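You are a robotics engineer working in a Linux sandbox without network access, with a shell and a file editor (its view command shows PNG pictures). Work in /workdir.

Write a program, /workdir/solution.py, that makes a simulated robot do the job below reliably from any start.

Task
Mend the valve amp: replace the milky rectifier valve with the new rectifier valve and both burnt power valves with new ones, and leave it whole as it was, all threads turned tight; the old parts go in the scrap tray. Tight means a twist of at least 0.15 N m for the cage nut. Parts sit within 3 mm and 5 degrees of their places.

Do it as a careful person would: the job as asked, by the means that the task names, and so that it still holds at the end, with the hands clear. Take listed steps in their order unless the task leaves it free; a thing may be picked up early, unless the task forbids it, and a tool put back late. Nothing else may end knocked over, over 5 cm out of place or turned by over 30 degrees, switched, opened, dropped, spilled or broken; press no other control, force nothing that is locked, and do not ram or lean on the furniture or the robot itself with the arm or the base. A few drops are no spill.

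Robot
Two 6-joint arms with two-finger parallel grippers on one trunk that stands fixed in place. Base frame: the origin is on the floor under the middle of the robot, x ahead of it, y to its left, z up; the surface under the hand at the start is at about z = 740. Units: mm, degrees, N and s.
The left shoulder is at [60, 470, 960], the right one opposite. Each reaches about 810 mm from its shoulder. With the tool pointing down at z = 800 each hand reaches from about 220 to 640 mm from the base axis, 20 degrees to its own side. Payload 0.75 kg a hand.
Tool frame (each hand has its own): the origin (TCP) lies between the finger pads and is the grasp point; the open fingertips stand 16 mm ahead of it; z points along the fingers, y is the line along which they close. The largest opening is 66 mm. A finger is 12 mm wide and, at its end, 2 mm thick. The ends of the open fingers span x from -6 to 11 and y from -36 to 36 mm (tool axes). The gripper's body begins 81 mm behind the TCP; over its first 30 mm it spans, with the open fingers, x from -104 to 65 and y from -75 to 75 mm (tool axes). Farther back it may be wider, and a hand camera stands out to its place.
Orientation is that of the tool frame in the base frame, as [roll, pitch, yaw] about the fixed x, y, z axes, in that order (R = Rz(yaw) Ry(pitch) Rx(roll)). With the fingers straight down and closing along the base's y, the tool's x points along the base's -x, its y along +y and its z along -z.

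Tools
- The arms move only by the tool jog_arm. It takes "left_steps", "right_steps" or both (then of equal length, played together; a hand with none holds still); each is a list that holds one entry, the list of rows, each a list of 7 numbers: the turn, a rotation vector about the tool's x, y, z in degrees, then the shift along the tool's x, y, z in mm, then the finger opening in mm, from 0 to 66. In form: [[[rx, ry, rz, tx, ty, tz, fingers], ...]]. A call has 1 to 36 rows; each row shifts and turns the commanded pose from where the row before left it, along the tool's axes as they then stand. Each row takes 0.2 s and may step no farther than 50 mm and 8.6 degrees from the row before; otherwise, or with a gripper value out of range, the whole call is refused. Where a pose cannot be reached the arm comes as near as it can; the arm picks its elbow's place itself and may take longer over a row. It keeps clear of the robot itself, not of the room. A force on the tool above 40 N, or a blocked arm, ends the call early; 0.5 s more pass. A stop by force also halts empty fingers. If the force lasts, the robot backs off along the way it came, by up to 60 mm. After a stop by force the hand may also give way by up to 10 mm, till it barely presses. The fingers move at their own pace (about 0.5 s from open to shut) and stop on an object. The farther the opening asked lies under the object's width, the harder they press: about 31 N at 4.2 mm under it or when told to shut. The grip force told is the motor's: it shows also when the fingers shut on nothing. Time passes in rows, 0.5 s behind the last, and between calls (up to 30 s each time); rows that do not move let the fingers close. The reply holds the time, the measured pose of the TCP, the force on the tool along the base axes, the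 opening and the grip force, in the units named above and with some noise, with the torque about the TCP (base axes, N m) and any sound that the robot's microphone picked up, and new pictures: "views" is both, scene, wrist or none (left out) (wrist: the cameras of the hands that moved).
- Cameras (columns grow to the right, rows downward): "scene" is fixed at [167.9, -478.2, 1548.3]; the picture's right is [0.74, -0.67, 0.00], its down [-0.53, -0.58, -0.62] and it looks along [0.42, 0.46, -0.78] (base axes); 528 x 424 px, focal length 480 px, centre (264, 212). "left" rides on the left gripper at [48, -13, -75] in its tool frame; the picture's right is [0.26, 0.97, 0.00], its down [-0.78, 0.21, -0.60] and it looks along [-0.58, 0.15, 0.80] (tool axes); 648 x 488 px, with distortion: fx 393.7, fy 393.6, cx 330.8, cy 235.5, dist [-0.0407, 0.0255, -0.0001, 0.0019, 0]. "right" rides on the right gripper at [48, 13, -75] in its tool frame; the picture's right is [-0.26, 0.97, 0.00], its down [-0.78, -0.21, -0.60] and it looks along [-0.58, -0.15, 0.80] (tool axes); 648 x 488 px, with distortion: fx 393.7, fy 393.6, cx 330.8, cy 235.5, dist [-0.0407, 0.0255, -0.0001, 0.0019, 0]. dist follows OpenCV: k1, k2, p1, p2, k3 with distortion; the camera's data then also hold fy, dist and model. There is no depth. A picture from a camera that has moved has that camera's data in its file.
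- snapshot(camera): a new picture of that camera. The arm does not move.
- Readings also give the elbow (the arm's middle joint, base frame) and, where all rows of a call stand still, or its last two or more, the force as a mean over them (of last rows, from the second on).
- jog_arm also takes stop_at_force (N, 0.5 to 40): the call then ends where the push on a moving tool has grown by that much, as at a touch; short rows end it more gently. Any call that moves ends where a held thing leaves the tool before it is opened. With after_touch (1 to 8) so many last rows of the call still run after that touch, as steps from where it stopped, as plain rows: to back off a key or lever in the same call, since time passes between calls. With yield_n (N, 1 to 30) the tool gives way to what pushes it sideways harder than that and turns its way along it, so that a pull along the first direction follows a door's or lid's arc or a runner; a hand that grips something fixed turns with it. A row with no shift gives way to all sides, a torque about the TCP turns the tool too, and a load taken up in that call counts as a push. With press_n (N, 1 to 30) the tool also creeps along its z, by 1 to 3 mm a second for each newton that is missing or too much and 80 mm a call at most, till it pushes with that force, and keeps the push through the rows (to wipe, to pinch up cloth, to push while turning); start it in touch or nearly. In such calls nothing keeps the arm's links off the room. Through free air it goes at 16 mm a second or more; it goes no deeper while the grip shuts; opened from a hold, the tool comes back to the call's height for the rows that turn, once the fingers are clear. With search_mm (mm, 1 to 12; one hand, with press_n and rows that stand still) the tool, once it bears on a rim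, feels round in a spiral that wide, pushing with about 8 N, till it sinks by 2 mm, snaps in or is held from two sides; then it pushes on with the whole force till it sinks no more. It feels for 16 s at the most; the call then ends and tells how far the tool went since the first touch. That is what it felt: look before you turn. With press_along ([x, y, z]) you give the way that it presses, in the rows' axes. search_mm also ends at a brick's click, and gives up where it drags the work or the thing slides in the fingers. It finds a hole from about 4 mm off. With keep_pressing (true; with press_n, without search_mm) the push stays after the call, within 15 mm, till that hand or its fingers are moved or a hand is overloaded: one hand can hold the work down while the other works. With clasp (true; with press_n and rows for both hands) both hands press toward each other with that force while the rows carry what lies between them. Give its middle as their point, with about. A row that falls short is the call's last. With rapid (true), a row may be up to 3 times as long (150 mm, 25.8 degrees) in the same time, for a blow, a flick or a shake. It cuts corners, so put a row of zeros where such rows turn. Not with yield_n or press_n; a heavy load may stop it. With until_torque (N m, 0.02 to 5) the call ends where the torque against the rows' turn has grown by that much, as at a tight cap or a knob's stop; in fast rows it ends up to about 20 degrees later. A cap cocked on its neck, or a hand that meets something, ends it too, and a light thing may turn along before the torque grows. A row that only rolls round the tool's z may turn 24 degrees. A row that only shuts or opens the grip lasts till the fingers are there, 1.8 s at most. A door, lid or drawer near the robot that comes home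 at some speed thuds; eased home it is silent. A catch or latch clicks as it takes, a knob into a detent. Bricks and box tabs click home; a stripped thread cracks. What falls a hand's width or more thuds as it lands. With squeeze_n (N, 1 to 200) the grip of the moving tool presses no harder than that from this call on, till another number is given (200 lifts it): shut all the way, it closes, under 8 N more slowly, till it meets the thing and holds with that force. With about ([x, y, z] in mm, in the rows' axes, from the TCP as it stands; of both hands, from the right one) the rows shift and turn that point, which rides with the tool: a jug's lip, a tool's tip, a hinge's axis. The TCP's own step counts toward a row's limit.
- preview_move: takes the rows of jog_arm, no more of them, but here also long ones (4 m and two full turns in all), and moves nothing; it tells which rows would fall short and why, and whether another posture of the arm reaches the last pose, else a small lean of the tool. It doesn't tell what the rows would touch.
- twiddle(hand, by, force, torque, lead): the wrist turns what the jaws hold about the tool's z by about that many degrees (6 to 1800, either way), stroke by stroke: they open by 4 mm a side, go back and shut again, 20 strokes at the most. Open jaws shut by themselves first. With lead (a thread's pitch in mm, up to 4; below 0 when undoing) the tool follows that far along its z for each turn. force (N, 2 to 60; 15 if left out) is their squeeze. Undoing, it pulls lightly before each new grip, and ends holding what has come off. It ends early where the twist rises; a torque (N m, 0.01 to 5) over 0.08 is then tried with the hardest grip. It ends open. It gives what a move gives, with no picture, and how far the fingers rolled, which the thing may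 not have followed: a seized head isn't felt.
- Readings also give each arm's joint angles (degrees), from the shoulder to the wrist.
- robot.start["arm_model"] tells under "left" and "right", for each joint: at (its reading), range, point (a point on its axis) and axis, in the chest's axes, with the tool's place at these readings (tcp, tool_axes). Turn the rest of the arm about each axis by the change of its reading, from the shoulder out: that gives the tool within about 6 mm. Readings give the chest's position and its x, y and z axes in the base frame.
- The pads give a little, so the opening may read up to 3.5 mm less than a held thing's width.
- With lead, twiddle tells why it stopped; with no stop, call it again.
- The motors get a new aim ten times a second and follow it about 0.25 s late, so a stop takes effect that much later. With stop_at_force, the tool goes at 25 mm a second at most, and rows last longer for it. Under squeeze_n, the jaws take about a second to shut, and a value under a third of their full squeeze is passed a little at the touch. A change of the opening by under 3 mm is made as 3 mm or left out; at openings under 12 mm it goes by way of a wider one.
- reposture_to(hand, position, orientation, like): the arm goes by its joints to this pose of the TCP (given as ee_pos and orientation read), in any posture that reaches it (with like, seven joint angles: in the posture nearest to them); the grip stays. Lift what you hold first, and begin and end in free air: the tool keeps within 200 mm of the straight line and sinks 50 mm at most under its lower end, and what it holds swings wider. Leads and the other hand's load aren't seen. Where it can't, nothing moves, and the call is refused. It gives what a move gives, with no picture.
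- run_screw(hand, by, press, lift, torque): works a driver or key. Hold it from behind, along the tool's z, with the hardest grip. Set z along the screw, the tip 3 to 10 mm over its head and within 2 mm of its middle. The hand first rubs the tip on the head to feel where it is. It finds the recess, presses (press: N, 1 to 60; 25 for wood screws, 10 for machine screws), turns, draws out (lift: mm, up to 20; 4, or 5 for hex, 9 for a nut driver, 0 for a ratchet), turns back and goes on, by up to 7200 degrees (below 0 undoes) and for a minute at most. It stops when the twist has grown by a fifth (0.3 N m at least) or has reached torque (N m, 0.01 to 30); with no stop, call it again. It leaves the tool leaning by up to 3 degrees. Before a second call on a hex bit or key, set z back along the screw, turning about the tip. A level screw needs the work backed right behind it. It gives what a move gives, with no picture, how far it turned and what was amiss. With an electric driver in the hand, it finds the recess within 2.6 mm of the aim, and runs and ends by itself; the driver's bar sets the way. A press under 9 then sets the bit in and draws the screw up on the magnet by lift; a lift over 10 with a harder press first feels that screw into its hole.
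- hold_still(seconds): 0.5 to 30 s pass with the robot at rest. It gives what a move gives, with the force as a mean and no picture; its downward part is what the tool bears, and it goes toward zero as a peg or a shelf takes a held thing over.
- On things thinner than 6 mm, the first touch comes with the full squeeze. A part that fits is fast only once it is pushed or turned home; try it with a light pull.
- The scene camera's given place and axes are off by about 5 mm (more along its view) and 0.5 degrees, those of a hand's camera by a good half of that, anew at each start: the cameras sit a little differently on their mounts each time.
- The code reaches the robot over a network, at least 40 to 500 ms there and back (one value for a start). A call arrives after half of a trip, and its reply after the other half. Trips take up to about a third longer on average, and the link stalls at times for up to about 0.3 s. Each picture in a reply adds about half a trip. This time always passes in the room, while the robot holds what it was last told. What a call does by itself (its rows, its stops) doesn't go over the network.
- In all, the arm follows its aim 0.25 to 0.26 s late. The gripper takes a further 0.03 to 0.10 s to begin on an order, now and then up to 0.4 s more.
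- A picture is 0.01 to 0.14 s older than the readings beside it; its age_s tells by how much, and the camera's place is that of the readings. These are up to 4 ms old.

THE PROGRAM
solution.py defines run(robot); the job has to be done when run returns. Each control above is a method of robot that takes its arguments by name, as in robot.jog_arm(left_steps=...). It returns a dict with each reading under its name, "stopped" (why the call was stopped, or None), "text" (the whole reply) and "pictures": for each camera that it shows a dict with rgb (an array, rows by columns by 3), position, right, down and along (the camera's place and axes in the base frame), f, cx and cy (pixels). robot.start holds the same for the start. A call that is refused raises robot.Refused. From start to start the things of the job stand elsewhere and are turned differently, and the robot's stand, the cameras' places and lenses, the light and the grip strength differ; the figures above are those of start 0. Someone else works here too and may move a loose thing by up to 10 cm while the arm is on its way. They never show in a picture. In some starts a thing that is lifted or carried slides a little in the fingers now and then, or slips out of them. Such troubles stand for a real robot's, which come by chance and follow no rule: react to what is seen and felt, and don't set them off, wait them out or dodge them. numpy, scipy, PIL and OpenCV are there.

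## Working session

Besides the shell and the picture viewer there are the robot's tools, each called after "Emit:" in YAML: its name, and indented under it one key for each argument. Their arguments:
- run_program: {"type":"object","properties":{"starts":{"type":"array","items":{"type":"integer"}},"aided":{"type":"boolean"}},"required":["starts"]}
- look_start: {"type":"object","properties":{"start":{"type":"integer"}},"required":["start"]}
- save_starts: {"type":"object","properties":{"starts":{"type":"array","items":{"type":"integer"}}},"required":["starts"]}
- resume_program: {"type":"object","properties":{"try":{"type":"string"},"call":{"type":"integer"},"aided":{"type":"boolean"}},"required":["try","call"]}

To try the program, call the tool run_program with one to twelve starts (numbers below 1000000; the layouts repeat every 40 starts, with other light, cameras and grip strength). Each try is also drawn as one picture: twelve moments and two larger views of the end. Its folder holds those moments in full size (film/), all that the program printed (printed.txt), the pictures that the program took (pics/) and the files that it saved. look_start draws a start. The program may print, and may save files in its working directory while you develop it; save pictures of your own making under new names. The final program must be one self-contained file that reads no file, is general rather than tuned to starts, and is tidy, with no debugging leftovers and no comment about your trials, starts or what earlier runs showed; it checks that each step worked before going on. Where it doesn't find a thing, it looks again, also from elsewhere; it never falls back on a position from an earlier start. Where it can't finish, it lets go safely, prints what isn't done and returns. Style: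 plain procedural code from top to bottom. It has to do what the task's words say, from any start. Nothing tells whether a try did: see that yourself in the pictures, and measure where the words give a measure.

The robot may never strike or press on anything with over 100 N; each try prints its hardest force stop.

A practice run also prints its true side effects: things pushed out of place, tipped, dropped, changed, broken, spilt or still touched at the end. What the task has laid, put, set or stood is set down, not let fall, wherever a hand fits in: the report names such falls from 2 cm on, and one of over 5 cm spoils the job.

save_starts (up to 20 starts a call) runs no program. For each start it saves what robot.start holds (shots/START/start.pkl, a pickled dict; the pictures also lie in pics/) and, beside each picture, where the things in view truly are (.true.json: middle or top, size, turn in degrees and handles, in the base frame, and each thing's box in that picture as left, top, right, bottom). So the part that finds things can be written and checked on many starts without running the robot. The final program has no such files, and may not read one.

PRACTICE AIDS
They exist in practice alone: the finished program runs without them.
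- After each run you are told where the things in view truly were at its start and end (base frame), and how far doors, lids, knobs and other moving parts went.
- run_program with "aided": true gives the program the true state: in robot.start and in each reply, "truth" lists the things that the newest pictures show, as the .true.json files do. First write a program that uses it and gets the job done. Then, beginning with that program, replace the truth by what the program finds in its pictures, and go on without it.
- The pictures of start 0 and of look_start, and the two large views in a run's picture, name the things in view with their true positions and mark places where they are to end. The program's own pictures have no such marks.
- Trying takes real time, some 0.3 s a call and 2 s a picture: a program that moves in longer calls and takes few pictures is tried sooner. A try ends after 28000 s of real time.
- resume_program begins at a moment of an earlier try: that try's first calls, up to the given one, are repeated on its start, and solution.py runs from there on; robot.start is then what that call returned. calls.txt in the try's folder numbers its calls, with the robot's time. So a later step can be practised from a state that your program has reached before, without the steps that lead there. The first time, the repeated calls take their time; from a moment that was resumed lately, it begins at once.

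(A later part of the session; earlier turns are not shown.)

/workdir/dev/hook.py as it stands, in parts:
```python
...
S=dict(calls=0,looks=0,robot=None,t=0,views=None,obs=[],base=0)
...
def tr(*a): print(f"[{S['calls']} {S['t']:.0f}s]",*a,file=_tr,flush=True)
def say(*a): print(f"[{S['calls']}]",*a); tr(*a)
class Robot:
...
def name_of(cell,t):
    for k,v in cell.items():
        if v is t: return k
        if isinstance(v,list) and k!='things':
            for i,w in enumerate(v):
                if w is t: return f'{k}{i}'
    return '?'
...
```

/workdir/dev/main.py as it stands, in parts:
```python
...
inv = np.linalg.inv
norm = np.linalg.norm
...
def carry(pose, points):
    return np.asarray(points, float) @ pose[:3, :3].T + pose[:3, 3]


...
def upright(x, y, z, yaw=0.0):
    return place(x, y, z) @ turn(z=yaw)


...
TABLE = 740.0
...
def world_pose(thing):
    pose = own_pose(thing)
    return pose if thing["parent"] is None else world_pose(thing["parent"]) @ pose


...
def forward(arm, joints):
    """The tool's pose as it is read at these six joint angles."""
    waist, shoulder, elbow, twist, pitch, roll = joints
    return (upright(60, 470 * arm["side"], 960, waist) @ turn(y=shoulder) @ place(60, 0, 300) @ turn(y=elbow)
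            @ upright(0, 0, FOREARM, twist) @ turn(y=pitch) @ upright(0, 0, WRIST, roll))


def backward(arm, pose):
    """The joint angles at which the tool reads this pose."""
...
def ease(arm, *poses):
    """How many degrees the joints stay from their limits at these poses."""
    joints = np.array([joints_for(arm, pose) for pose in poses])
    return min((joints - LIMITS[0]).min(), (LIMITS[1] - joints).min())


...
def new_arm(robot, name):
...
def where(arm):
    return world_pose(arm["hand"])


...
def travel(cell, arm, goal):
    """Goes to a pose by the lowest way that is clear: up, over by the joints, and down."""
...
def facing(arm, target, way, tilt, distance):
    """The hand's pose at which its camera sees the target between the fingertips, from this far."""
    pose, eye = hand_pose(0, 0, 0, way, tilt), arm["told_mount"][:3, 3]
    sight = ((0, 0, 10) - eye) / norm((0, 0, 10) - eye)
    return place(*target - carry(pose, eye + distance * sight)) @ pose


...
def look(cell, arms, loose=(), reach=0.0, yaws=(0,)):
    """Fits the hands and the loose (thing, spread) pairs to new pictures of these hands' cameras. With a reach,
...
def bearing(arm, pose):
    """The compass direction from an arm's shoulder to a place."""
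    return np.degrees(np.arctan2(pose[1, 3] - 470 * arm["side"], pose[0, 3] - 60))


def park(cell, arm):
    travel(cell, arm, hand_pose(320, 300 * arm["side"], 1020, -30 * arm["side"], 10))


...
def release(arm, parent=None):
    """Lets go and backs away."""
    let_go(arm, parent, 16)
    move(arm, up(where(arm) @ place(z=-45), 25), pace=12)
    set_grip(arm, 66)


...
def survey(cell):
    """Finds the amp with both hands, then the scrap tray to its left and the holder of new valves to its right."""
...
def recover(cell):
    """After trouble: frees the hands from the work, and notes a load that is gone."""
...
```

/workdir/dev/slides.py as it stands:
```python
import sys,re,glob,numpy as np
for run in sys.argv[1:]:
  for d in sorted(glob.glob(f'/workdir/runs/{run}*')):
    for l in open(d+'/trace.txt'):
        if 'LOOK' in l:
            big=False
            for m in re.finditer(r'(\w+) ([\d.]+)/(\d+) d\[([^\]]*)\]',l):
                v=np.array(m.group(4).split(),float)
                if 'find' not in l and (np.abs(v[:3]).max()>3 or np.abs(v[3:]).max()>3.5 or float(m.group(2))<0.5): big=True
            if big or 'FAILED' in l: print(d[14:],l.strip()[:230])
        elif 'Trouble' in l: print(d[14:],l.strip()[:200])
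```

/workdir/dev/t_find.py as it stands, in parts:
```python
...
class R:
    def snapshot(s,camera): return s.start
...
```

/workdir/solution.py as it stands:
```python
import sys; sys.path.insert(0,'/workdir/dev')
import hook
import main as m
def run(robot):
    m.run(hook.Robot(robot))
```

View /workdir/v/m.png

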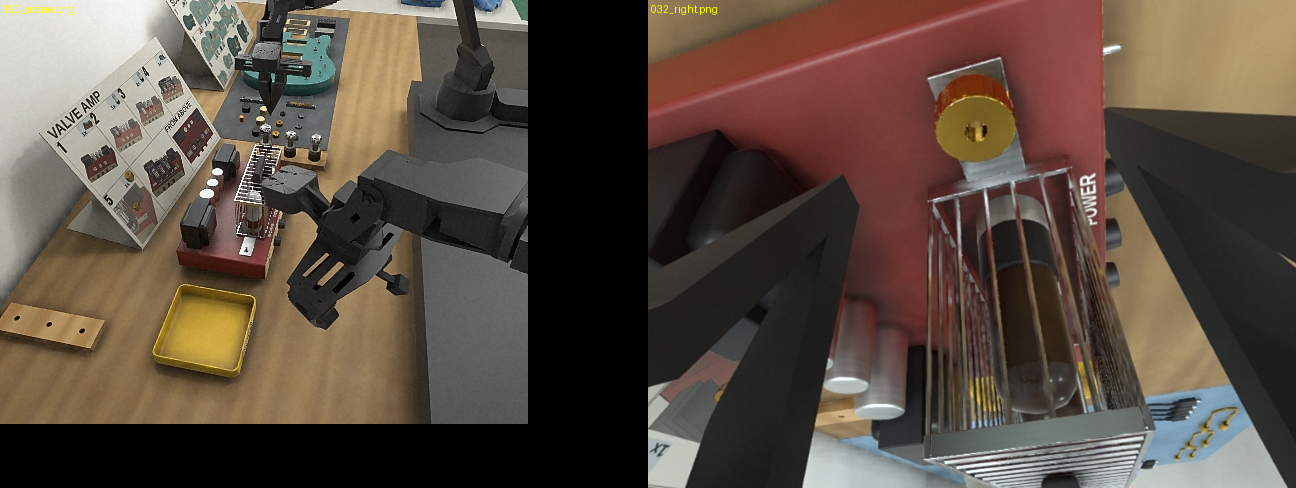

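```bash
cd /workdir && cat >> dev/hook.py <<'E'

# ---- injected drops: S['drop']=mm of carrying after which the fingers let the load fall
_play2=m.play
def play2(arm,steps,*a,**k):
    if S.get('drop') is not None and arm['load'] is not None:
        p=m.forward(arm,m.backward(arm,arm['aim']))[:3,3]
        for i,(j,g) in enumerate(steps):
            q=m.forward(arm,j)[:3,3]; S['drop']-=np.linalg.norm(q-p); p=q
            if S['drop']<0:
                S['drop']=None; o=arm['gap']+7; n=len(steps)-1
                tr('INJECT DROP',arm['load']['name'],q)
                steps=steps[:i]+[(steps[i][0],o),(steps[min(i+1,n)][0],o)]+[(steps[min(i+1,n)][0],o)]*2+[(steps[min(i+1,n)][0],0)]*4
                break
    return _play2(arm,steps,*a,**k)
def stack():
    f=sys._getframe(3); n=[]
    while f and f.f_code.co_filename.endswith('main.py'): n.append(f.f_code.co_name); f=f.f_back
    return '<'.join([x for x in n if x!='follow'][:2])
m.play=play2
E
cat > dev/collect.py <<'E'
import sys; sys.path.insert(0,'/workdir/dev')
import hook, pickle, copy; from hook import say,tr,S,name_of
from main import *
import main as m
def run(robot):
    robot=hook.Robot(robot)
    rng=np.random.default_rng(int(abs(robot.start['right_ee_pos'][0]*1000+robot.start['left_ee_pos'][1]*10)))
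    cell=dict(left=new_arm(robot,'left'),right=new_arm(robot,'right'))
    m.survey(cell)
    plan=[(m.take_nut_off,(),400),(m.take_cage_off,(),None)]+[(m.scrap_valve,(k,),380) for k in range(3)]+[(m.fit_valve,(k,),380) for k in range(3)]+[(m.put_cage_on,(),450)]
    for n,(step,args,far) in enumerate(plan):
        S['drop']=None if far is None else rng.uniform(0,far)
        if step is m.scrap_valve and rng.random()<0.25 or step is m.fit_valve and rng.random()<0.25: S['drop']=None
        try:
            step(cell,*args); continue
        except (Trouble,robot.Refused) as e:
            say(n,e)
        try:
            for arm in cell['left'],cell['right']:
                thing=arm['load']
                if thing is not None and arm['gap']<5:
                    at=world_pose(thing); m.release(arm); cell['things']=[t for t in cell['things'] if t is not thing]
                    m.park(cell,cell['left' if arm is cell['right'] else 'right'])
                    views=[]; tru=[]
                    target=np.array([*at[:2,3],TABLE+40])
                    for aside,tilt in ((0,-15),(-55,0),(55,0),(0,15)):
                        p=facing(arm,target,bearing(arm,at)+aside,tilt,380)
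                        if ease(arm,p)<3: tr('no lookout',aside,tilt); continue
                        try: m.travel(cell,arm,p)
                        except Trouble as e: tr(e); continue
                        ok=m.look(cell,[arm]); pic={k:v for k,v in S['views'][0][0].items() if isinstance(k,str) and k!='shades'}
                        views.append(dict(picture=pic,camera=world_pose(arm['camera']),hand=where(arm),gap=arm['gap'],ok=ok,look=(aside,tilt)))
                        tru.append(S['truth'])
                    robot.snapshot(camera='scene'); tru.append(S['truth'])
                    pickle.dump(dict(name=name_of(cell,thing),at=at,views=views,truth=tru,amp=cell['amp']['pose'],arm=arm['name'],
                        things={name_of(cell,t):world_pose(t) for t in cell['things'] if 'name' in t}),open(f'drop_{n}.pkl','wb'))
                elif thing is not None:
                    m.release(arm); cell['things']=[t for t in cell['things'] if t is not thing]
            m.recover(cell)
        except (Trouble,robot.Refused) as e:
            say('after',n,e)
E
cp dev/collect.py solution.py; python3 -c "import solution" && rm -f trace.txt
```

```text
(no output)
```

Emit:
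run_program:
  starts: [2,3,4,13,14,15,16,17]
  aided: true

```text
start 2: the program ran to its end; ended at 768 s after 330 calls; force stops 0; side effects: none; picture: runs/036_start2/film.png
truly, at the start (base frame, mm): valve cage middle [501.0, -50.0, 854.0], turned -90.0 degrees; new rectifier valve middle [530.0, -298.0, 789.0], turned -85.0 degrees; new power valve middle [466.0, -304.0, 785.0], turned -85.0 degrees; new power valve middle [403.0, -309.0, 785.0], turned -85.0 degrees; cage nut middle [501.0, -174.0, 806.0], turned -90.0 degrees; milky rectifier valve middle [501.0, 7.0, 841.0], turned -90.0 degrees; burnt power valve middle [501.0, -50.0, 837.0], turned -90.0 degrees; burnt power valve middle [501.0, -107.0, 837.0], turned -90.0 degrees; scrap tray top [537.0, 230.0, 744.0], turned -90.0 degrees; valve holder middle [466.0, -304.0, 748.0], turned -85.0 degrees; valve amplifier middle [540.0, -50.0, 800.0], turned -90.0 degrees
truly, at the end (base frame, mm): valve cage middle [360.0, -34.0, 800.0], turned -90.0 degrees; new rectifier valve middle [501.0, 7.0, 841.0], turned -91.0 degrees; new power valve middle [555.0, -247.0, 755.0], turned 104.0 degrees; new power valve middle [513.0, -221.0, 755.0], turned -80.0 degrees; cage nut middle [328.0, -159.0, 751.0], turned 36.0 degrees; milky rectifier valve middle [557.0, 121.0, 757.0], turned 92.0 degrees; burnt power valve middle [535.0, 229.0, 759.0], turned 88.0 degrees; burnt power valve middle [538.0, -143.0, 810.0], turned -138.0 degrees; scrap tray top [537.0, 231.0, 744.0], turned -90.0 degrees; power plug middle [310.0, 515.0, 746.0], turned 80.0 degrees; scrap tray middle [537.0, 231.0, 755.0], turned -90.0 degrees; valve holder middle [479.0, -301.0, 748.0], turned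 -86.0 degrees; power lead middle [409.0, 535.0, 743.0]; power plug middle [310.0, 555.0, 746.0], turned -60.0 degrees; valve amplifier middle [540.0, -50.0, 800.0], turned -90.0 degrees; power plug middle [310.0, 590.0, 746.0], turned 80.0 degrees
[91] 0 the nut slipped out
[145] 2 the old valve slipped out
[198] 4 the old valve slipped out
[256] 6 the new valve slipped out
[284] 7 the new valve slipped out
[316] 8 the cage slipped out

start 3: the program ran to its end; ended at 796 s after 336 calls; force stops 0; side effects: va dead0 was dropped, not set down; picture: runs/036_start3/film.png
truly, at the start (base frame, mm): valve cage middle [501.0, -50.0, 854.0], turned -90.0 degrees; new rectifier valve middle [508.0, -266.0, 789.0], turned -79.0 degrees; new power valve middle [445.0, -279.0, 785.0], turned -79.0 degrees; new power valve middle [382.0, -291.0, 785.0], turned -79.0 degrees; cage nut middle [501.0, -174.0, 806.0], turned -90.0 degrees; milky rectifier valve middle [501.0, 7.0, 841.0], turned -90.0 degrees; burnt power valve middle [501.0, -50.0, 837.0], turned -90.0 degrees; burnt power valve middle [501.0, -107.0, 837.0], turned -90.0 degrees; scrap tray top [537.0, 230.0, 744.0], turned -90.0 degrees; valve holder middle [445.0, -279.0, 748.0], turned -79.0 degrees; valve amplifier middle [540.0, -50.0, 800.0], turned -90.0 degrees; scrap tray middle [537.0, 230.0, 755.0], turned -90.0 degrees
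truly, at the end (base frame, mm): valve cage middle [265.0, -46.0, 800.0], turned -90.0 degrees; new rectifier valve middle [500.0, 8.0, 841.0], turned -91.0 degrees; new power valve middle [470.0, -219.0, 755.0], turned -92.0 degrees; new power valve middle [392.0, -286.0, 785.0], turned -80.0 degrees; cage nut middle [265.0, -171.0, 752.0], turned 108.0 degrees; milky rectifier valve middle [558.0, 284.0, 760.0], turned -77.0 degrees; burnt power valve middle [523.0, 54.0, 809.0], turned 178.0 degrees; burnt power valve middle [551.0, 23.0, 809.0], turned 174.0 degrees; scrap tray top [537.0, 230.0, 744.0], turned -90.0 degrees; scrap tray middle [537.0, 230.0, 755.0], turned -90.0 degrees; power plug middle [310.0, 515.0, 746.0], turned 80.0 degrees; power lead middle [409.0, 535.0, 743.0]; power plug middle [310.0, 555.0, 746.0], turned -60.0 degrees; valve holder middle [456.0, -274.0, 748.0], turned -79.0 degrees; power plug middle [310.0, 590.0, 746.0], turned 80.0 degrees; power lead middle [409.0, 610.0, 743.0]
[89] 0 the nut slipped out
[143] 2 the old valve slipped out
[170] 3 the old valve slipped out
[193] 4 the old valve slipped out
[260] 6 the new valve slipped out
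[289] 7 the new valve slipped out
[320] 8 the cage slipped out

start 4: the program ran to its end; ended at 843 s after 342 calls; force stops 0; side effects: none; picture: runs/036_start4/film.png
truly, at the start (base frame, mm): valve cage middle [501.0, -50.0, 854.0], turned -90.0 degrees; new rectifier valve middle [502.0, -303.0, 789.0], turned -88.0 degrees; new power valve middle [438.0, -305.0, 785.0], turned -88.0 degrees; new power valve middle [374.0, -308.0, 785.0], turned -88.0 degrees; cage nut middle [501.0, -174.0, 806.0], turned -90.0 degrees; milky rectifier valve middle [501.0, 7.0, 841.0], turned -90.0 degrees; burnt power valve middle [501.0, -50.0, 837.0], turned -90.0 degrees; burnt power valve middle [501.0, -107.0, 837.0], turned -90.0 degrees; scrap tray top [537.0, 230.0, 744.0], turned -90.0 degrees; valve amplifier middle [540.0, -50.0, 800.0], turned -90.0 degrees; valve holder middle [438.0, -305.0, 748.0], turned -88.0 degrees; scrap tray middle [537.0, 230.0, 755.0], turned -90.0 degrees
truly, at the end (base frame, mm): valve cage middle [279.0, -118.0, 769.0], turned -69.0 degrees; new rectifier valve middle [512.0, -302.0, 789.0], turned -88.0 degrees; new power valve middle [447.0, -305.0, 785.0], turned -88.0 degrees; new power valve middle [500.0, -107.0, 837.0], turned -91.0 degrees; cage nut middle [385.0, -113.0, 751.0], turned 71.0 degrees; milky rectifier valve middle [501.0, 8.0, 842.0], turned -79.0 degrees; burnt power valve middle [554.0, -15.0, 809.0], turned -59.0 degrees; burnt power valve middle [539.0, 187.0, 759.0], turned 88.0 degrees; scrap tray top [536.0, 226.0, 744.0], turned -89.0 degrees; valve holder middle [448.0, -304.0, 748.0], turned -88.0 degrees; valve amplifier middle [539.0, -50.0, 800.0], turned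 -90.0 degrees; scrap tray middle [536.0, 226.0, 755.0], turned -89.0 degrees; thumb nut middle [527.0, -385.0, 748.0], turned -90.0 degrees; power lead middle [409.0, 535.0, 743.0]; tone knob middle [582.0, -385.0, 750.0], turned -90.0 degrees; power lead middle [409.0, 610.0, 743.0]
[102] 0 the nut slipped out
[159] 2 the left arm was stopped: stopped in row 6 (left hand): the held thing left the tool; the commanded pose is now the measured one
[187] 3 the old valve slipped out
[232] 5 the new valve slipped out
[262] 6 the new valve slipped out
[330] 8 the cage slipped out

start 13: the program ran to its end; ended at 834 s after 336 calls; force stops 0; side effects: va dead2 was dropped, not set down; picture: runs/036_start13/film.png
truly, at the start (base frame, mm): valve cage middle [501.0, -50.0, 854.0], turned -90.0 degrees; new rectifier valve middle [573.0, -260.0, 789.0], turned -87.0 degrees; new power valve middle [509.0, -263.0, 785.0], turned -87.0 degrees; new power valve middle [445.0, -267.0, 785.0], turned -87.0 degrees; cage nut middle [501.0, -174.0, 806.0], turned -90.0 degrees; milky rectifier valve middle [501.0, 7.0, 841.0], turned -90.0 degrees; burnt power valve middle [501.0, -50.0, 837.0], turned -90.0 degrees; burnt power valve middle [501.0, -107.0, 837.0], turned -90.0 degrees; scrap tray top [537.0, 230.0, 744.0], turned -90.0 degrees; valve holder middle [509.0, -263.0, 748.0], turned -87.0 degrees
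truly, at the end (base frame, mm): valve cage middle [503.0, -54.0, 861.0], turned -92.0 degrees; new rectifier valve middle [501.0, 7.0, 841.0], turned -90.0 degrees; new power valve middle [501.0, -50.0, 837.0], turned -90.0 degrees; new power valve middle [483.0, -302.0, 767.0], turned 48.0 degrees; cage nut middle [538.0, -148.0, 803.0], turned -130.0 degrees; milky rectifier valve middle [553.0, 55.0, 811.0], turned -179.0 degrees; burnt power valve middle [536.0, 228.0, 759.0], turned 87.0 degrees; burnt power valve middle [611.0, 129.0, 755.0], turned 99.0 degrees; scrap tray top [537.0, 233.0, 744.0], turned -90.0 degrees; valve holder middle [519.0, -260.0, 748.0], turned -86.0 degrees; valve amplifier middle [540.0, -50.0, 800.0], turned -90.0 degrees; power plug middle [310.0, 515.0, 746.0], turned 80.0 degrees; scrap tray middle [537.0, 233.0, 755.0], turned -90.0 degrees; tailpiece spacer middle [472.0, -385.0, 746.0], turned -90.0 degrees; power plug middle [310.0, 555.0, 746.0], turned -60.0 degrees; power lead middle [409.0, 535.0, 743.0]
[88] 0 the nut slipped out
[143] 2 the old valve slipped out
[193] 4 the old valve slipped out
[290] 7 the new valve slipped out
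[324] 8 the cage slipped out

start 14: the program ran to its end; ended at 817 s after 315 calls; force stops 0; side effects: none; picture: runs/036_start14/film.png
truly, at the start (base frame, mm): valve cage middle [501.0, -50.0, 854.0], turned -90.0 degrees; new rectifier valve middle [571.0, -272.0, 789.0], turned -86.0 degrees; new power valve middle [507.0, -277.0, 785.0], turned -86.0 degrees; new power valve middle [443.0, -281.0, 785.0], turned -86.0 degrees; cage nut middle [501.0, -174.0, 806.0], turned -90.0 degrees; milky rectifier valve middle [501.0, 7.0, 841.0], turned -90.0 degrees; burnt power valve middle [501.0, -50.0, 837.0], turned -90.0 degrees; burnt power valve middle [501.0, -107.0, 837.0], turned -90.0 degrees; scrap tray top [537.0, 230.0, 744.0], turned -90.0 degrees; valve amplifier middle [540.0, -50.0, 800.0], turned -90.0 degrees; valve holder middle [507.0, -277.0, 748.0], turned -86.0 degrees; scrap tray middle [537.0, 230.0, 755.0], turned -90.0 degrees
truly, at the end (base frame, mm): valve cage middle [301.0, -11.0, 800.0], turned -90.0 degrees; new rectifier valve middle [563.0, -37.0, 811.0], turned -158.0 degrees; new power valve middle [480.0, -223.0, 755.0], turned -99.0 degrees; new power valve middle [509.0, -268.0, 771.0], turned -82.0 degrees; cage nut middle [373.0, -109.0, 749.0], turned -44.0 degrees; milky rectifier valve middle [546.0, 62.0, 811.0], turned -159.0 degrees; burnt power valve middle [537.0, 230.0, 759.0], turned 87.0 degrees; burnt power valve middle [540.0, -91.0, 809.0], turned -117.0 degrees; scrap tray top [537.0, 230.0, 744.0], turned -90.0 degrees; power plug middle [310.0, 515.0, 746.0], turned 80.0 degrees; scrap tray middle [537.0, 230.0, 755.0], turned -90.0 degrees; power plug middle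 [310.0, 555.0, 746.0], turned -60.0 degrees; power lead middle [409.0, 535.0, 743.0]; power plug middle [310.0, 590.0, 746.0], turned 80.0 degrees; valve holder middle [518.0, -273.0, 748.0], turned -85.0 degrees; valve amplifier middle [539.0, -50.0, 800.0], turned -90.0 degrees
[87] 0 the nut slipped out
[145] 2 the old valve slipped out
[195] 4 the old valve slipped out
[220] 5 the new valve slipped out
[244] 6 the new valve slipped out
[271] 7 the new valve slipped out
[301] 8 the cage slipped out

start 15: the program ran to its end; ended at 813 s after 328 calls; force stops 0; side effects: va dead1 was dropped, not set down; va dead2 was dropped, not set down; picture: runs/036_start15/film.png
truly, at the start (base frame, mm): valve cage middle [501.0, -50.0, 854.0], turned -90.0 degrees; new rectifier valve middle [599.0, -286.0, 789.0], turned -82.0 degrees; new power valve middle [536.0, -294.0, 785.0], turned -82.0 degrees; new power valve middle [472.0, -303.0, 785.0], turned -82.0 degrees; cage nut middle [501.0, -174.0, 806.0], turned -90.0 degrees; milky rectifier valve middle [501.0, 7.0, 841.0], turned -90.0 degrees; burnt power valve middle [501.0, -50.0, 837.0], turned -90.0 degrees; burnt power valve middle [501.0, -107.0, 837.0], turned -90.0 degrees; scrap tray top [537.0, 230.0, 744.0], turned -90.0 degrees; valve amplifier middle [540.0, -50.0, 800.0], turned -90.0 degrees; scrap tray middle [537.0, 230.0, 755.0], turned -90.0 degrees; valve holder middle [536.0, -294.0, 748.0], turned -82.0 degrees
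truly, at the end (base frame, mm): valve cage middle [279.0, -38.0, 800.0], turned -89.0 degrees; new rectifier valve middle [547.0, -217.0, 757.0], turned 95.0 degrees; new power valve middle [542.0, -292.0, 785.0], turned -82.0 degrees; new power valve middle [500.0, -107.0, 837.0], turned -92.0 degrees; milky rectifier valve middle [653.0, 130.0, 757.0], turned -65.0 degrees; burnt power valve middle [566.0, 285.0, 759.0], turned 86.0 degrees; burnt power valve middle [574.0, 236.0, 759.0], turned -142.0 degrees; scrap tray top [537.0, 234.0, 744.0], turned -89.0 degrees; power plug middle [310.0, 515.0, 746.0], turned 80.0 degrees; scrap tray middle [537.0, 234.0, 755.0], turned -89.0 degrees; power plug middle [310.0, 555.0, 746.0], turned -60.0 degrees; power lead middle [409.0, 535.0, 743.0]; power plug middle [310.0, 590.0, 746.0], turned 80.0 degrees; power plug middle [310.0, 630.0, 746.0], turned -60.0 degrees; power lead middle [409.0, 610.0, 743.0]
[89] 0 the nut slipped out
[144] 2 the old valve slipped out
[169] 3 the old valve slipped out
[194] 4 the old valve slipped out
[221] 5 the new valve slipped out
[248] 6 the new valve slipped out
[312] 8 the cage slipped out

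start 16: the program ran to its end; ended at 783 s after 314 calls; force stops 0; side effects: va dead2 was dropped, not set down; va dead0 was dropped, not set down; picture: runs/036_start16/film.png
truly, at the start (base frame, mm): valve cage middle [501.0, -50.0, 854.0], turned -90.0 degrees; new rectifier valve middle [595.0, -272.0, 789.0], turned -97.0 degrees; new power valve middle [532.0, -264.0, 785.0], turned -97.0 degrees; new power valve middle [468.0, -257.0, 785.0], turned -97.0 degrees; cage nut middle [501.0, -174.0, 806.0], turned -90.0 degrees; milky rectifier valve middle [501.0, 7.0, 841.0], turned -90.0 degrees; burnt power valve middle [501.0, -50.0, 837.0], turned -90.0 degrees; burnt power valve middle [501.0, -107.0, 837.0], turned -90.0 degrees; scrap tray top [537.0, 230.0, 744.0], turned -90.0 degrees; valve amplifier middle [540.0, -50.0, 800.0], turned -90.0 degrees; scrap tray middle [537.0, 230.0, 755.0], turned -90.0 degrees; valve holder middle [532.0, -264.0, 748.0], turned -97.0 degrees
truly, at the end (base frame, mm): valve cage middle [290.0, 40.0, 769.0], turned -86.0 degrees; new rectifier valve middle [604.0, -269.0, 789.0], turned -98.0 degrees; new power valve middle [554.0, -275.0, 771.0], turned -175.0 degrees; new power valve middle [542.0, -110.0, 812.0], turned -74.0 degrees; cage nut middle [532.0, -150.0, 803.0], turned 64.0 degrees; milky rectifier valve middle [562.0, 280.0, 760.0], turned -72.0 degrees; burnt power valve middle [550.0, -9.0, 809.0], turned -88.0 degrees; burnt power valve middle [515.0, 121.0, 755.0], turned 101.0 degrees; scrap tray top [538.0, 236.0, 744.0], turned -90.0 degrees; scrap tray middle [538.0, 236.0, 755.0], turned -90.0 degrees; valve amplifier middle [540.0, -50.0, 800.0],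 turned -90.0 degrees; power lead middle [409.0, 535.0, 743.0]; valve holder middle [541.0, -262.0, 748.0], turned -96.0 degrees; power lead middle [409.0, 610.0, 743.0]
[87] 0 the nut slipped out
[143] 2 the old valve slipped out
[169] 3 the old valve slipped out
[194] 4 the old valve slipped out
[222] 5 the new valve slipped out
[249] 6 the new valve slipped out
[275] 7 the new valve slipped out
[302] 8 the cage slipped out

start 17: the program ran to its end; ended at 873 s after 367 calls; force stops 0; side effects: none; picture: runs/036_start17/film.png
truly, at the start (base frame, mm): valve cage middle [501.0, -50.0, 854.0], turned -90.0 degrees; new rectifier valve middle [567.0, -294.0, 789.0], turned -107.0 degrees; new power valve middle [506.0, -275.0, 785.0], turned -107.0 degrees; new power valve middle [445.0, -256.0, 785.0], turned -107.0 degrees; cage nut middle [501.0, -174.0, 806.0], turned -90.0 degrees; milky rectifier valve middle [501.0, 7.0, 841.0], turned -90.0 degrees; burnt power valve middle [501.0, -50.0, 837.0], turned -90.0 degrees; burnt power valve middle [501.0, -107.0, 837.0], turned -90.0 degrees; scrap tray top [537.0, 230.0, 744.0], turned -90.0 degrees; valve holder middle [506.0, -275.0, 748.0], turned -107.0 degrees; tailpiece spacer middle [472.0, -385.0, 746.0], turned -90.0 degrees; valve amplifier middle [540.0, -50.0, 800.0], turned -90.0 degrees; thumb nut middle [527.0, -385.0, 748.0], turned -90.0 degrees; thumbwheel middle [472.0, -440.0, 746.0], turned -90.0 degrees; tone knob middle [582.0, -385.0, 750.0], turned -90.0 degrees; scrap tray middle [537.0, 230.0, 755.0], turned -90.0 degrees
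truly, at the end (base frame, mm): valve cage middle [262.0, -55.0, 800.0], turned -92.0 degrees; new rectifier valve middle [576.0, -291.0, 789.0], turned -110.0 degrees; new power valve middle [500.0, -50.0, 837.0], turned -91.0 degrees; new power valve middle [532.0, -177.0, 809.0], turned -135.0 degrees; cage nut middle [541.0, -148.0, 803.0], turned -116.0 degrees; milky rectifier valve middle [474.0, 122.0, 757.0], turned 97.0 degrees; burnt power valve middle [535.0, 233.0, 759.0], turned 87.0 degrees; burnt power valve middle [539.0, 36.0, 809.0], turned 170.0 degrees; scrap tray top [537.0, 231.0, 744.0], turned -90.0 degrees; power plug middle [310.0, 515.0, 746.0], turned 80.0 degrees; scrap tray middle [537.0, 231.0, 755.0], turned -90.0 degrees; power plug middle [310.0, 555.0, 746.0], turned -60.0 degrees; power lead middle [409.0, 535.0, 743.0]; power plug middle [310.0, 590.0, 746.0], turned 80.0 degrees; power lead middle [409.0, 610.0, 743.0]; power plug middle [310.0, 630.0, 746.0], turned -60.0 degrees
[125] 0 the nut slipped out
[180] 2 the old valve slipped out
[230] 4 the old valve slipped out
[258] 5 the new valve slipped out
[323] 7 the new valve slipped out
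[351] 8 the cage slipped out
```

```bash
cd /workdir
cat > dev/drops.py <<'E'
import pickle,glob,sys,numpy as np
sys.path.insert(0,'/workdir/dev')
import main as m
np.set_printoptions(precision=1,suppress=True,linewidth=220)
WORD=dict(nut='cage nut',cage='valve cage',old0='milky',old1='burnt',old2='burnt',new0='new rect',new1='new power',new2='new power')
def load():
    out=[]
    for d in sorted(glob.glob('/workdir/runs/036*')):
        for f in sorted(glob.glob(d+'/drop_*.pkl')):
            r=pickle.load(open(f,'rb')); r['file']=f[14:]
            W=r['amp']@m.inv(m.upright(501,-50,740)); r['W']=W
            c={}
            for tl in r['truth']:
                for t in tl:
                    if WORD[r['name']] in t['name']: c[tuple(t['centre'])]=t
            # drop those that are where the model has a known thing, or an earlier drop
            known=[m.carry(m.inv(W)@p,(0,0,41)) for k,p in r['things'].items() if k[:3]==r['name'][:3]]+[np.array(o['t']['centre']) for o in out if o['file'][:12]==r['file'][:12] and o['t'] and WORD[o['name']]==WORD[r['name']]]
            tray=[k for k in c if r['name'][:3]=='old' and abs(k[0]-537)<6 and min(abs(k[1]-230),abs(k[1]-190))<6]
            c=[t for k,t in c.items() if all(np.linalg.norm(np.array(k)-q)>12 for q in known) and k not in tray]
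            r['t']=c[0] if c else None; r['n']=len(c); out.append(r)
    return out
if __name__=='__main__':
    for r in sorted(load(),key=lambda r:r['name'][:3]):
        t=r['t']; at=m.carry(m.inv(r['W']),r['at'][:3,3])
        print(r['file'],r['name'],'from',at.round(),'->',t and (t['centre'],t['yaw'],t['tilt']),r['n'],'d',t and round(np.linalg.norm(at[:2]-t['centre'][:2])),[(v['look'],v['ok']) for v in r['views'] if not v['ok']],len(r['views']))
E
python3 dev/drops.py
```

```text
036_start13/drop_8.pkl cage from [503. -49. 900.] -> ([503.0, -54.0, 861.0], -92.0, 3) 1 d 5 [] 2
036_start14/drop_8.pkl cage from [342.   9. 832.] -> ([301.0, -11.0, 800.0], -90.0, 0) 1 d 46 [] 3
036_start15/drop_8.pkl cage from [275. -50. 830.] -> ([279.0, -38.0, 800.0], -89.0, 0) 1 d 13 [] 4
036_start16/drop_8.pkl cage from [438.  -8. 879.] -> ([290.0, 40.0, 769.0], -86.0, 90) 1 d 156 [] 2
036_start17/drop_8.pkl cage from [270. -48. 828.] -> ([262.0, -55.0, 800.0], -92.0, 0) 1 d 11 [] 4
036_start2/drop_8.pkl cage from [400. -31. 921.] -> ([360.0, -34.0, 800.0], -90.0, 0) 1 d 40 [] 3
036_start3/drop_8.pkl cage from [313. -33. 916.] -> ([265.0, -46.0, 800.0], -90.0, 0) 1 d 50 [] 4
036_start4/drop_8.pkl cage from [501. -53. 909.] -> ([279.0, -118.0, 769.0], -69.0, 90) 1 d 231 [] 2
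036_start13/drop_7.pkl new2 from [ 484. -204.  838.] -> ([483.0, -302.0, 767.0], 48.0, 115) 1 d 98 [] 3
036_start14/drop_5.pkl new0 from [503.   7. 873.] -> ([563.0, -37.0, 811.0], -158.0, 92) 1 d 75 [] 1
036_start14/drop_6.pkl new1 from [ 528. -193.  841.] -> ([480.0, -223.0, 755.0], -99.0, 94) 1 d 57 [] 3
036_start14/drop_7.pkl new2 from [ 456. -281.  837.] -> ([509.0, -268.0, 771.0], -82.0, 93) 1 d 55 [] 4
036_start15/drop_5.pkl new0 from [ 586. -200.  898.] -> ([547.0, -217.0, 757.0], 95.0, 93) 1 d 43 [] 2
036_start15/drop_6.pkl new1 from [ 543. -235.  839.] -> ([539.0, -292.0, 785.0], -82.0, 0) 1 d 57 [] 3
036_start16/drop_5.pkl new0 from [ 598. -272.  868.] -> ([598.0, -269.0, 789.0], -97.0, 0) 1 d 3 [] 2
036_start16/drop_6.pkl new1 from [516. -85. 842.] -> ([552.0, -275.0, 771.0], -175.0, 92) 1 d 193 [] 2
036_start16/drop_7.pkl new2 from [ 504. -108.  837.] -> ([542.0, -110.0, 812.0], -74.0, 97) 1 d 38 [] 2
036_start17/drop_5.pkl new0 from [ 571. -297.  868.] -> ([570.0, -292.0, 789.0], -108.0, 0) 1 d 5 [] 3
036_start17/drop_7.pkl new2 from [ 503. -111.  839.] -> ([532.0, -177.0, 809.0], -135.0, 94) 1 d 72 [] 2
036_start2/drop_6.pkl new1 from [ 508. -216.  842.] -> ([553.0, -248.0, 755.0], 103.0, 94) 1 d 55 [] 3
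036_start2/drop_7.pkl new2 from [ 467. -229.  841.] -> ([513.0, -221.0, 755.0], -80.0, 93) 1 d 46 [] 4
036_start3/drop_6.pkl new1 from [ 505. -136.  842.] -> ([470.0, -219.0, 755.0], -92.0, 94) 1 d 90 [] 3
036_start3/drop_7.pkl new2 from [ 398. -290.  837.] -> ([392.0, -286.0, 785.0], -80.0, 0) 1 d 7 [] 4
036_start4/drop_5.pkl new0 from [ 508. -303.  780.] -> ([506.0, -303.0, 789.0], -88.0, 0) 1 d 2 [] 4
036_start4/drop_6.pkl new1 from [ 448. -306.  839.] -> ([443.0, -305.0, 785.0], -88.0, 0) 1 d 5 [] 4
036_start13/drop_0.pkl nut from [ 501. -172.  840.] -> ([538.0, -148.0, 803.0], -131.0, 180) 1 d 44 [] 3
036_start14/drop_0.pkl nut from [ 374. -109.  811.] -> ([373.0, -109.0, 749.0], -44.0, 0) 1 d 1 [] 4
036_start15/drop_0.pkl nut from [ 400. -119.  949.] -> ([283.0, -317.0, 751.0], 5.0, 90) 1 d 229 [] 3
036_start16/drop_0.pkl nut from [ 505. -171.  843.] -> ([532.0, -149.0, 803.0], 64.0, 180) 1 d 35 [] 3
036_start17/drop_0.pkl nut from [ 507. -170.  943.] -> ([539.0, -148.0, 803.0], -116.0, 180) 1 d 39 [] 3
036_start2/drop_0.pkl nut from [ 428. -129.  951.] -> ([491.0, -162.0, 806.0], -80.0, 0) 1 d 71 [] 3
036_start3/drop_0.pkl nut from [ 502. -171.  888.] -> ([498.0, -173.0, 812.0], 107.0, 0) 1 d 4 [] 3
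036_start4/drop_0.pkl nut from [ 371. -109.  865.] -> ([369.0, -107.0, 749.0], 138.0, 0) 1 d 2 [] 4
036_start13/drop_2.pkl old0 from [546. 108. 829.] -> ([528.0, 39.0, 811.0], 35.0, 92) 1 d 71 [] 2
036_start13/drop_4.pkl old2 from [582. 167. 917.] -> ([611.0, 129.0, 755.0], 99.0, 93) 1 d 48 [] 2
036_start14/drop_2.pkl old0 from [557. 142. 839.] -> ([546.0, 62.0, 811.0], -159.0, 92) 1 d 81 [] 2
036_start14/drop_4.pkl old2 from [547. -14. 863.] -> ([540.0, -87.0, 809.0], -110.0, 92) 1 d 73 [] 1
036_start15/drop_2.pkl old0 from [576. 203. 856.] -> ([653.0, 130.0, 757.0], -65.0, 92) 1 d 106 [] 2
036_start15/drop_3.pkl old1 from [574. 228. 838.] -> ([566.0, 282.0, 759.0], 95.0, 93) 1 d 54 [] 2
036_start15/drop_4.pkl old2 from [573. 195. 913.] -> ([574.0, 236.0, 759.0], -142.0, 92) 1 d 41 [] 2
036_start16/drop_2.pkl old0 from [583. 268. 833.] -> ([562.0, 276.0, 760.0], -71.0, 93) 1 d 22 [] 3
036_start16/drop_3.pkl old1 from [549.  54. 829.] -> ([550.0, -9.0, 809.0], -88.0, 94) 1 d 63 [] 2
036_start16/drop_4.pkl old2 from [582. 171. 907.] -> ([515.0, 121.0, 755.0], 101.0, 94) 1 d 84 [] 2
036_start17/drop_2.pkl old0 from [538.  83. 824.] -> ([474.0, 122.0, 757.0], 97.0, 92) 1 d 75 [] 2
036_start17/drop_4.pkl old2 from [582. 107. 890.] -> ([539.0, 36.0, 809.0], 170.0, 93) 1 d 83 [] 2
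036_start2/drop_2.pkl old0 from [583. 234. 870.] -> ([557.0, 121.0, 757.0], 92.0, 93) 1 d 116 [] 2
036_start2/drop_4.pkl old2 from [ 501. -110.  855.] -> ([538.0, -143.0, 810.0], -138.0, 93) 1 d 50 [] 1
036_start3/drop_2.pkl old0 from [583. 266. 835.] -> ([558.0, 284.0, 760.0], -77.0, 93) 1 d 31 [] 3
036_start3/drop_3.pkl old1 from [547.  47. 859.] -> ([534.0, 47.0, 809.0], 164.0, 92) 1 d 13 [] 1
036_start3/drop_4.pkl old2 from [583. 111. 889.] -> ([522.0, 54.0, 809.0], 177.0, 94) 2 d 84 [] 1
036_start4/drop_2.pkl old0 from [530.  66. 828.] -> ([501.0, 8.0, 842.0], -103.0, 0) 1 d 65 [] 2
036_start4/drop_3.pkl old1 from [531.  14. 819.] -> ([554.0, -15.0, 809.0], -59.0, 93) 1 d 37 [] 1
```

```bash
cd /workdir && grep -h -B9 -A2 "left the tool" runs/036*/trace.txt | cut -c1-220 | head -60; python3 dev/slides.py 036 | grep -v "scrap_valve\|sight ok\|Trouble" | cut -c1-220
```

```text
[151 431s] set_grip<approach l 4  [490.9  40.  891.2] F [0.2 0.2 0.5] Tz 0.0 gap 48.1  
[152 433s] move<approach l 9  [507.7  24.2 867.3] F [-1.4  1.2  0.4] Tz 0.02 gap 48.1  
[153 435s] set_grip<lift l 4  [507.8  24.3 867.4] F [-1.1  1.2 -0.2] Tz -0.04 gap 30.6  
[154 437s] push<pull l 7  [508.4  23.7 869.4] F [-0.6  1.  -4.1] Tz -0.02 gap 30.6  {'heard': 'pop'}
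[155 439s] push<pull l 7  [508.9  23.1 871.6] F [-3.1  4.  -3.5] Tz 0.0 gap 30.4  
[156 441s] push<pull l 7  [509.2  23.2 873.5] F [-1.6  2.4 -3.6] Tz 0.01 gap 30.4  
[157 443s] push<pull l 7  [511.   21.3 883.4] F [ 2.1 -1.7 -2.3] Tz 0.01 gap 30.4  
[157 443s] INJECT DROP old valve [511.5  19.3 917.4]
[158 446s] move<lift l 11  [509.   21.3 896.3] F [-0.  -0.3 -0.9] Tz 0.02 gap 28.3  
[159 449s] travel<scrap_valve l 28  [520.   67.1 894.5] F [ 1.4 -0.2  0.1] Tz -0.01 gap 0.0 stopped in row 6 (left hand): the held thing left the tool; the commanded pose is now the measured one {'stopped in row 6 (left 
[159 449s] 2 the left arm was stopped: stopped in row 6 (left hand): the held thing left the tool; the commanded pose is now the measured one
[160 451s] set_grip<let_go l 4  [521.2  67.2 895. ] F [ 3.6 -2.9 -0.3] Tz 0.0 gap 16.1  
[161 454s] move<release l 11  [498.3  83.7 956.1] F [ 1.  -1.5 -0.9] Tz 0.0 gap 16.1  
036_start15 [121 353s] LOOK set_aside ok amp 0.93/55 r[-2.1 -0.3  0.8 -0.2 -0.  -0.1] cage 0.69/140 d[ 0.  -3.5  0.2 -1.8 -0.1  0.2] 2.2s
036_start15 [285 716s] LOOK mate ok amp 0.89/610 r[-0.2 -0.2  0.4 -0.   0.  -0.1] l[-0.   0.4  0.2  0.   0.  -0.1] new2 0.74/234 d[ -1.3   0.2 -16.3   0.7   0.7  -0.1] 4.2s
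```

```bash
cd /workdir && git init -q 2>/dev/null; mkdir -p bak && cp -r src bak/src_ctx6a; grep -B3 -A3 "16.3" runs/036_start15/trace.txt | cut -c1-160 | grep -v "^--" | sed -n 1,3p; grep "INJECT" runs/036_start15/trace.txt; cat dev/viz.py | head -40; cat dev/dry.py; rm -rf .git
```

```text
[36 88s] twirl r 4  [ 501.1 -176.7  815.8] F [ 1.   0.6 -0.2] Tz -0.05 gap 32.9  
[36 88s] TWIRL (-1, 3, 1.5) False z 1.2
[37 89s] set_grip<take_nut_off r 4  [ 501.1 -176.7  815.8] F [ 0.2  0.  -0. ] Tz 0.0 gap 32.9  
[88 275s] INJECT DROP nut [ 429.8 -131.7  978.6]
[143 401s] INJECT DROP old valve [514.2 147.7 904.1]
[168 454s] INJECT DROP old valve [500.8 220.4 865.3]
[193 511s] INJECT DROP old valve [507.1 167.9 931.1]
[220 574s] INJECT DROP new valve [ 593.8 -225.   961.2]
[247 631s] INJECT DROP new valve [ 542.2 -260.9  894.9]
[282 712s] INJECT DROP new valve [ 501.1 -106.2  873.5]
[311 774s] INJECT DROP cage [271.  -48.9 924.3]
import main as m, cv2, numpy as np
from data import load_run, load_pic, rgb, rundir
def draw(view,scale=1,rot=True,gamma=.75,text='',crop=None):
    pic,cam,things=view
    im=((pic['rgb'][...,::-1]/255.)**gamma*255).astype('uint8')
    im=cv2.resize(im,None,fx=scale,fy=scale,interpolation=cv2.INTER_CUBIC)
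    for rim in m.outlines(pic,cam,things,4.0 if scale<2 else 3.):
        m.find_edges(rim,2); ok=rim['clear']*(abs(m.misfit(rim))<1.2)>.3
        for p,o in zip(m.rim_pixels(rim),ok):
            cv2.circle(im,tuple(int(a) for a in np.rint(((p+.5)*scale-.5)*16)),16,(0,255,0) if o else (255,0,255),-1,cv2.LINE_AA,4)
    if crop is not None:
        c=m.project(pic,m.carry(m.inv(m.world_pose(cam)),np.array(crop[0],float)))*scale; w=crop[1]
        im=cv2.getRectSubPix(im,(w,w),(float(round(c[0])),float(round(c[1]))))
    if rot and 'dist' in pic: im=im[::-1,::-1].copy()
    cv2.putText(im,text,(4,14),0,.5,(0,255,255),1,cv2.LINE_AA)
    return im
def sheet(ims,cols=3,out='/workdir/v/m.png'):
    h=max(i.shape[0] for i in ims);w=max(i.shape[1] for i in ims);cols=min(cols,len(ims))
    M=np.zeros((h*((len(ims)+cols-1)//cols),w*cols,3),'uint8')
    for k,i in enumerate(ims): M[k//cols*h:k//cols*h+i.shape[0],k%cols*w:k%cols*w+i.shape[1]]=i
    cv2.imwrite(out,M)
def pic_of(r,h):
    p=dict(r['pictures'][h]); 
    if 'rgb' not in p: p['rgb']=rgb(p)
    return p
def read(r,h):
    P=m.place(*r[h+'_ee_pos']); P[:3,:3]=m.Rotation.from_euler('xyz',r[h+'_orientation'],degrees=True).as_matrix(); return P
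def fitdims(make,dims,names,rounds=(4,3,2,2),sig=3.):
    """make(dims) sets the parts of all bodies and returns the views; fits named dims and all free poses"""
    for reach in rounds:
        views=make(dims); free=m.moving_parts(views)
        rims=[r for v in views for r in m.outlines(*v,4.)]
        for r in rims: m.find_edges(r,reach)
        # which part and which weights each point belongs to
        for r in rims:
            own=[]
            for P in r['points']: own.append(None)
            A=np.concatenate([s['points'][s['ends'][:,0]] for s in r['thing']['parts']]);B=np.concatenate([s['points'][s['ends'][:,1]] for s in r['thing']['parts']])
            off=np.cumsum([0]+[len(s['points']) for s in r['thing']['parts']])
            E=np.concatenate([s['ends']+o for s,o in zip(r['thing']['parts'],off)])
"""kinematic dry run of the job: ideal arms, looks always succeed"""
import sys,pickle,time,json,glob; sys.path.insert(0,'/workdir/dev')
import main as m; from main import *
np.set_printoptions(precision=0,suppress=True,linewidth=200)
def holder_of(s):
    for f in glob.glob(f'/workdir/shots/{s}/pics/*.true.json'):
        j=json.load(open(f)); j=j if isinstance(j,list) else j.get('things',j)
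        for t in j:
            if t['name']=='valve holder': return upright(*t['centre'][:2],740,t['yaw']+90)
    return upright(545,-307,740,-6)
LOG=[]; CELL=[None]; CHECK=False; WIDTH={'left':0,'right':0}
def play(arm,steps,rest=2,**k):
    f=sys._getframe(1); n=[]
    while f and f.f_code.co_filename.endswith('main.py'): n.append(f.f_code.co_name); f=f.f_back
    poses=[true_pose(arm,j) for j,_ in steps]
    c=clearance(CELL[0],arm,poses).min() if CHECK else 0
    set_joints(arm,forward(arm,steps[-1][0])); arm['aim']=forward(arm,steps[-1][0]); arm['grip']=steps[-1][1]
    arm['gap']=max(steps[-1][1],WIDTH[arm['name']]); arm['hand']['parts']=hand_shape(arm['gap']); arm['force']=np.zeros(3); arm['heard']='snap'
    LOG.append(f"{arm['name'][0]} {'<'.join(x for x in n if x!='follow')} n={len(steps)} top={max(p[2,3] for p in poses):.0f} {where(arm)[:3,3]} q{arm['joints']} c={c:.0f}")
def look(cell,arms,loose=(),*a,**k):
    for t in cell['things']: t['match'],t['seen']=1,100
    if loose and loose[0][0] is cell['holder']: cell['holder']['pose']=HOLDER[0]
    if loose and loose[0][0] is cell['tray']: cell['tray']['pose']=TRAY[0]
    return True
_lift=m.lift
def lift(arm,t,*a): WIDTH[arm['name']]=t['width']-1.6; return _lift(arm,t,*a)
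def pull(arm,h,most): move(arm,up(where(arm),h)); return True
def lower(arm,pose,most=15): move(arm,pose)
def find_amp(cell,arm):
    travel(cell, arm, facing(arm, (520, 0, TABLE + 40), -30 * arm["side"], 8, 450))
    return inv(place(501,-50,740))@where(arm),place(501,-50,740)
m.play=play; m.look=look; m.lift=lift; m.pull=pull; m.lower=lower; m.learn_lag=lambda *a:None; m.find_amp=find_amp; m.learn_warp=lambda a:None
m.push=lambda arm,poses,f,p=None: move(arm,up(poses[-1],-3))
_cg=m.choose_grip; GR=[]
def choose_grip(cell,arm,t,grips,goals):
    g=_cg(cell,arm,t,grips,goals); P=world_pose(t)@g
    GR.append(f"{t['name'][:3]} {(heading(g)+180)%360:.0f}/{180-lean(g):.0f}:{ease(arm,P,P@place(z=-70),*[x@g for x in goals]):.0f}"); return g
m.choose_grip=choose_grip
HOLDER=[None]; TRAY=[place(537,230,740)]
def dry(start,rng=None,after=None,steps=None):
    class R: pass
    r=R(); r.start=pickle.load(open(f'/workdir/shots/{start}/start.pkl','rb'))
    cell=CELL[0]=dict(left=new_arm(r,'left'),right=new_arm(r,'right')); LOG.clear(); GR.clear(); HOLDER[0]=holder_of(start)
    for a in cell.values():
        a['lag']*=0
        if rng is not None: a['warp'][:9]=rng.normal(size=9)*[1.5,.8,1,3.5,2,2.5,12,10,3]; set_joints(a,forward(a,a['joints']))
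    for k,(text,step,*args) in enumerate(STEPS[:steps]):
        try:
            step(cell,*args)
            if after: after(cell,k)
        except Trouble as t: return f'{text}: {t} | '+LOG[-1]
if __name__=='__main__':
    for s in map(int,sys.argv[1:]):
        t=time.time(); print(s,holder_of(s)[:2,3],round(heading(holder_of(s))),dry(s,np.random.default_rng(s),steps=11),*GR[4:],flush=True)
```

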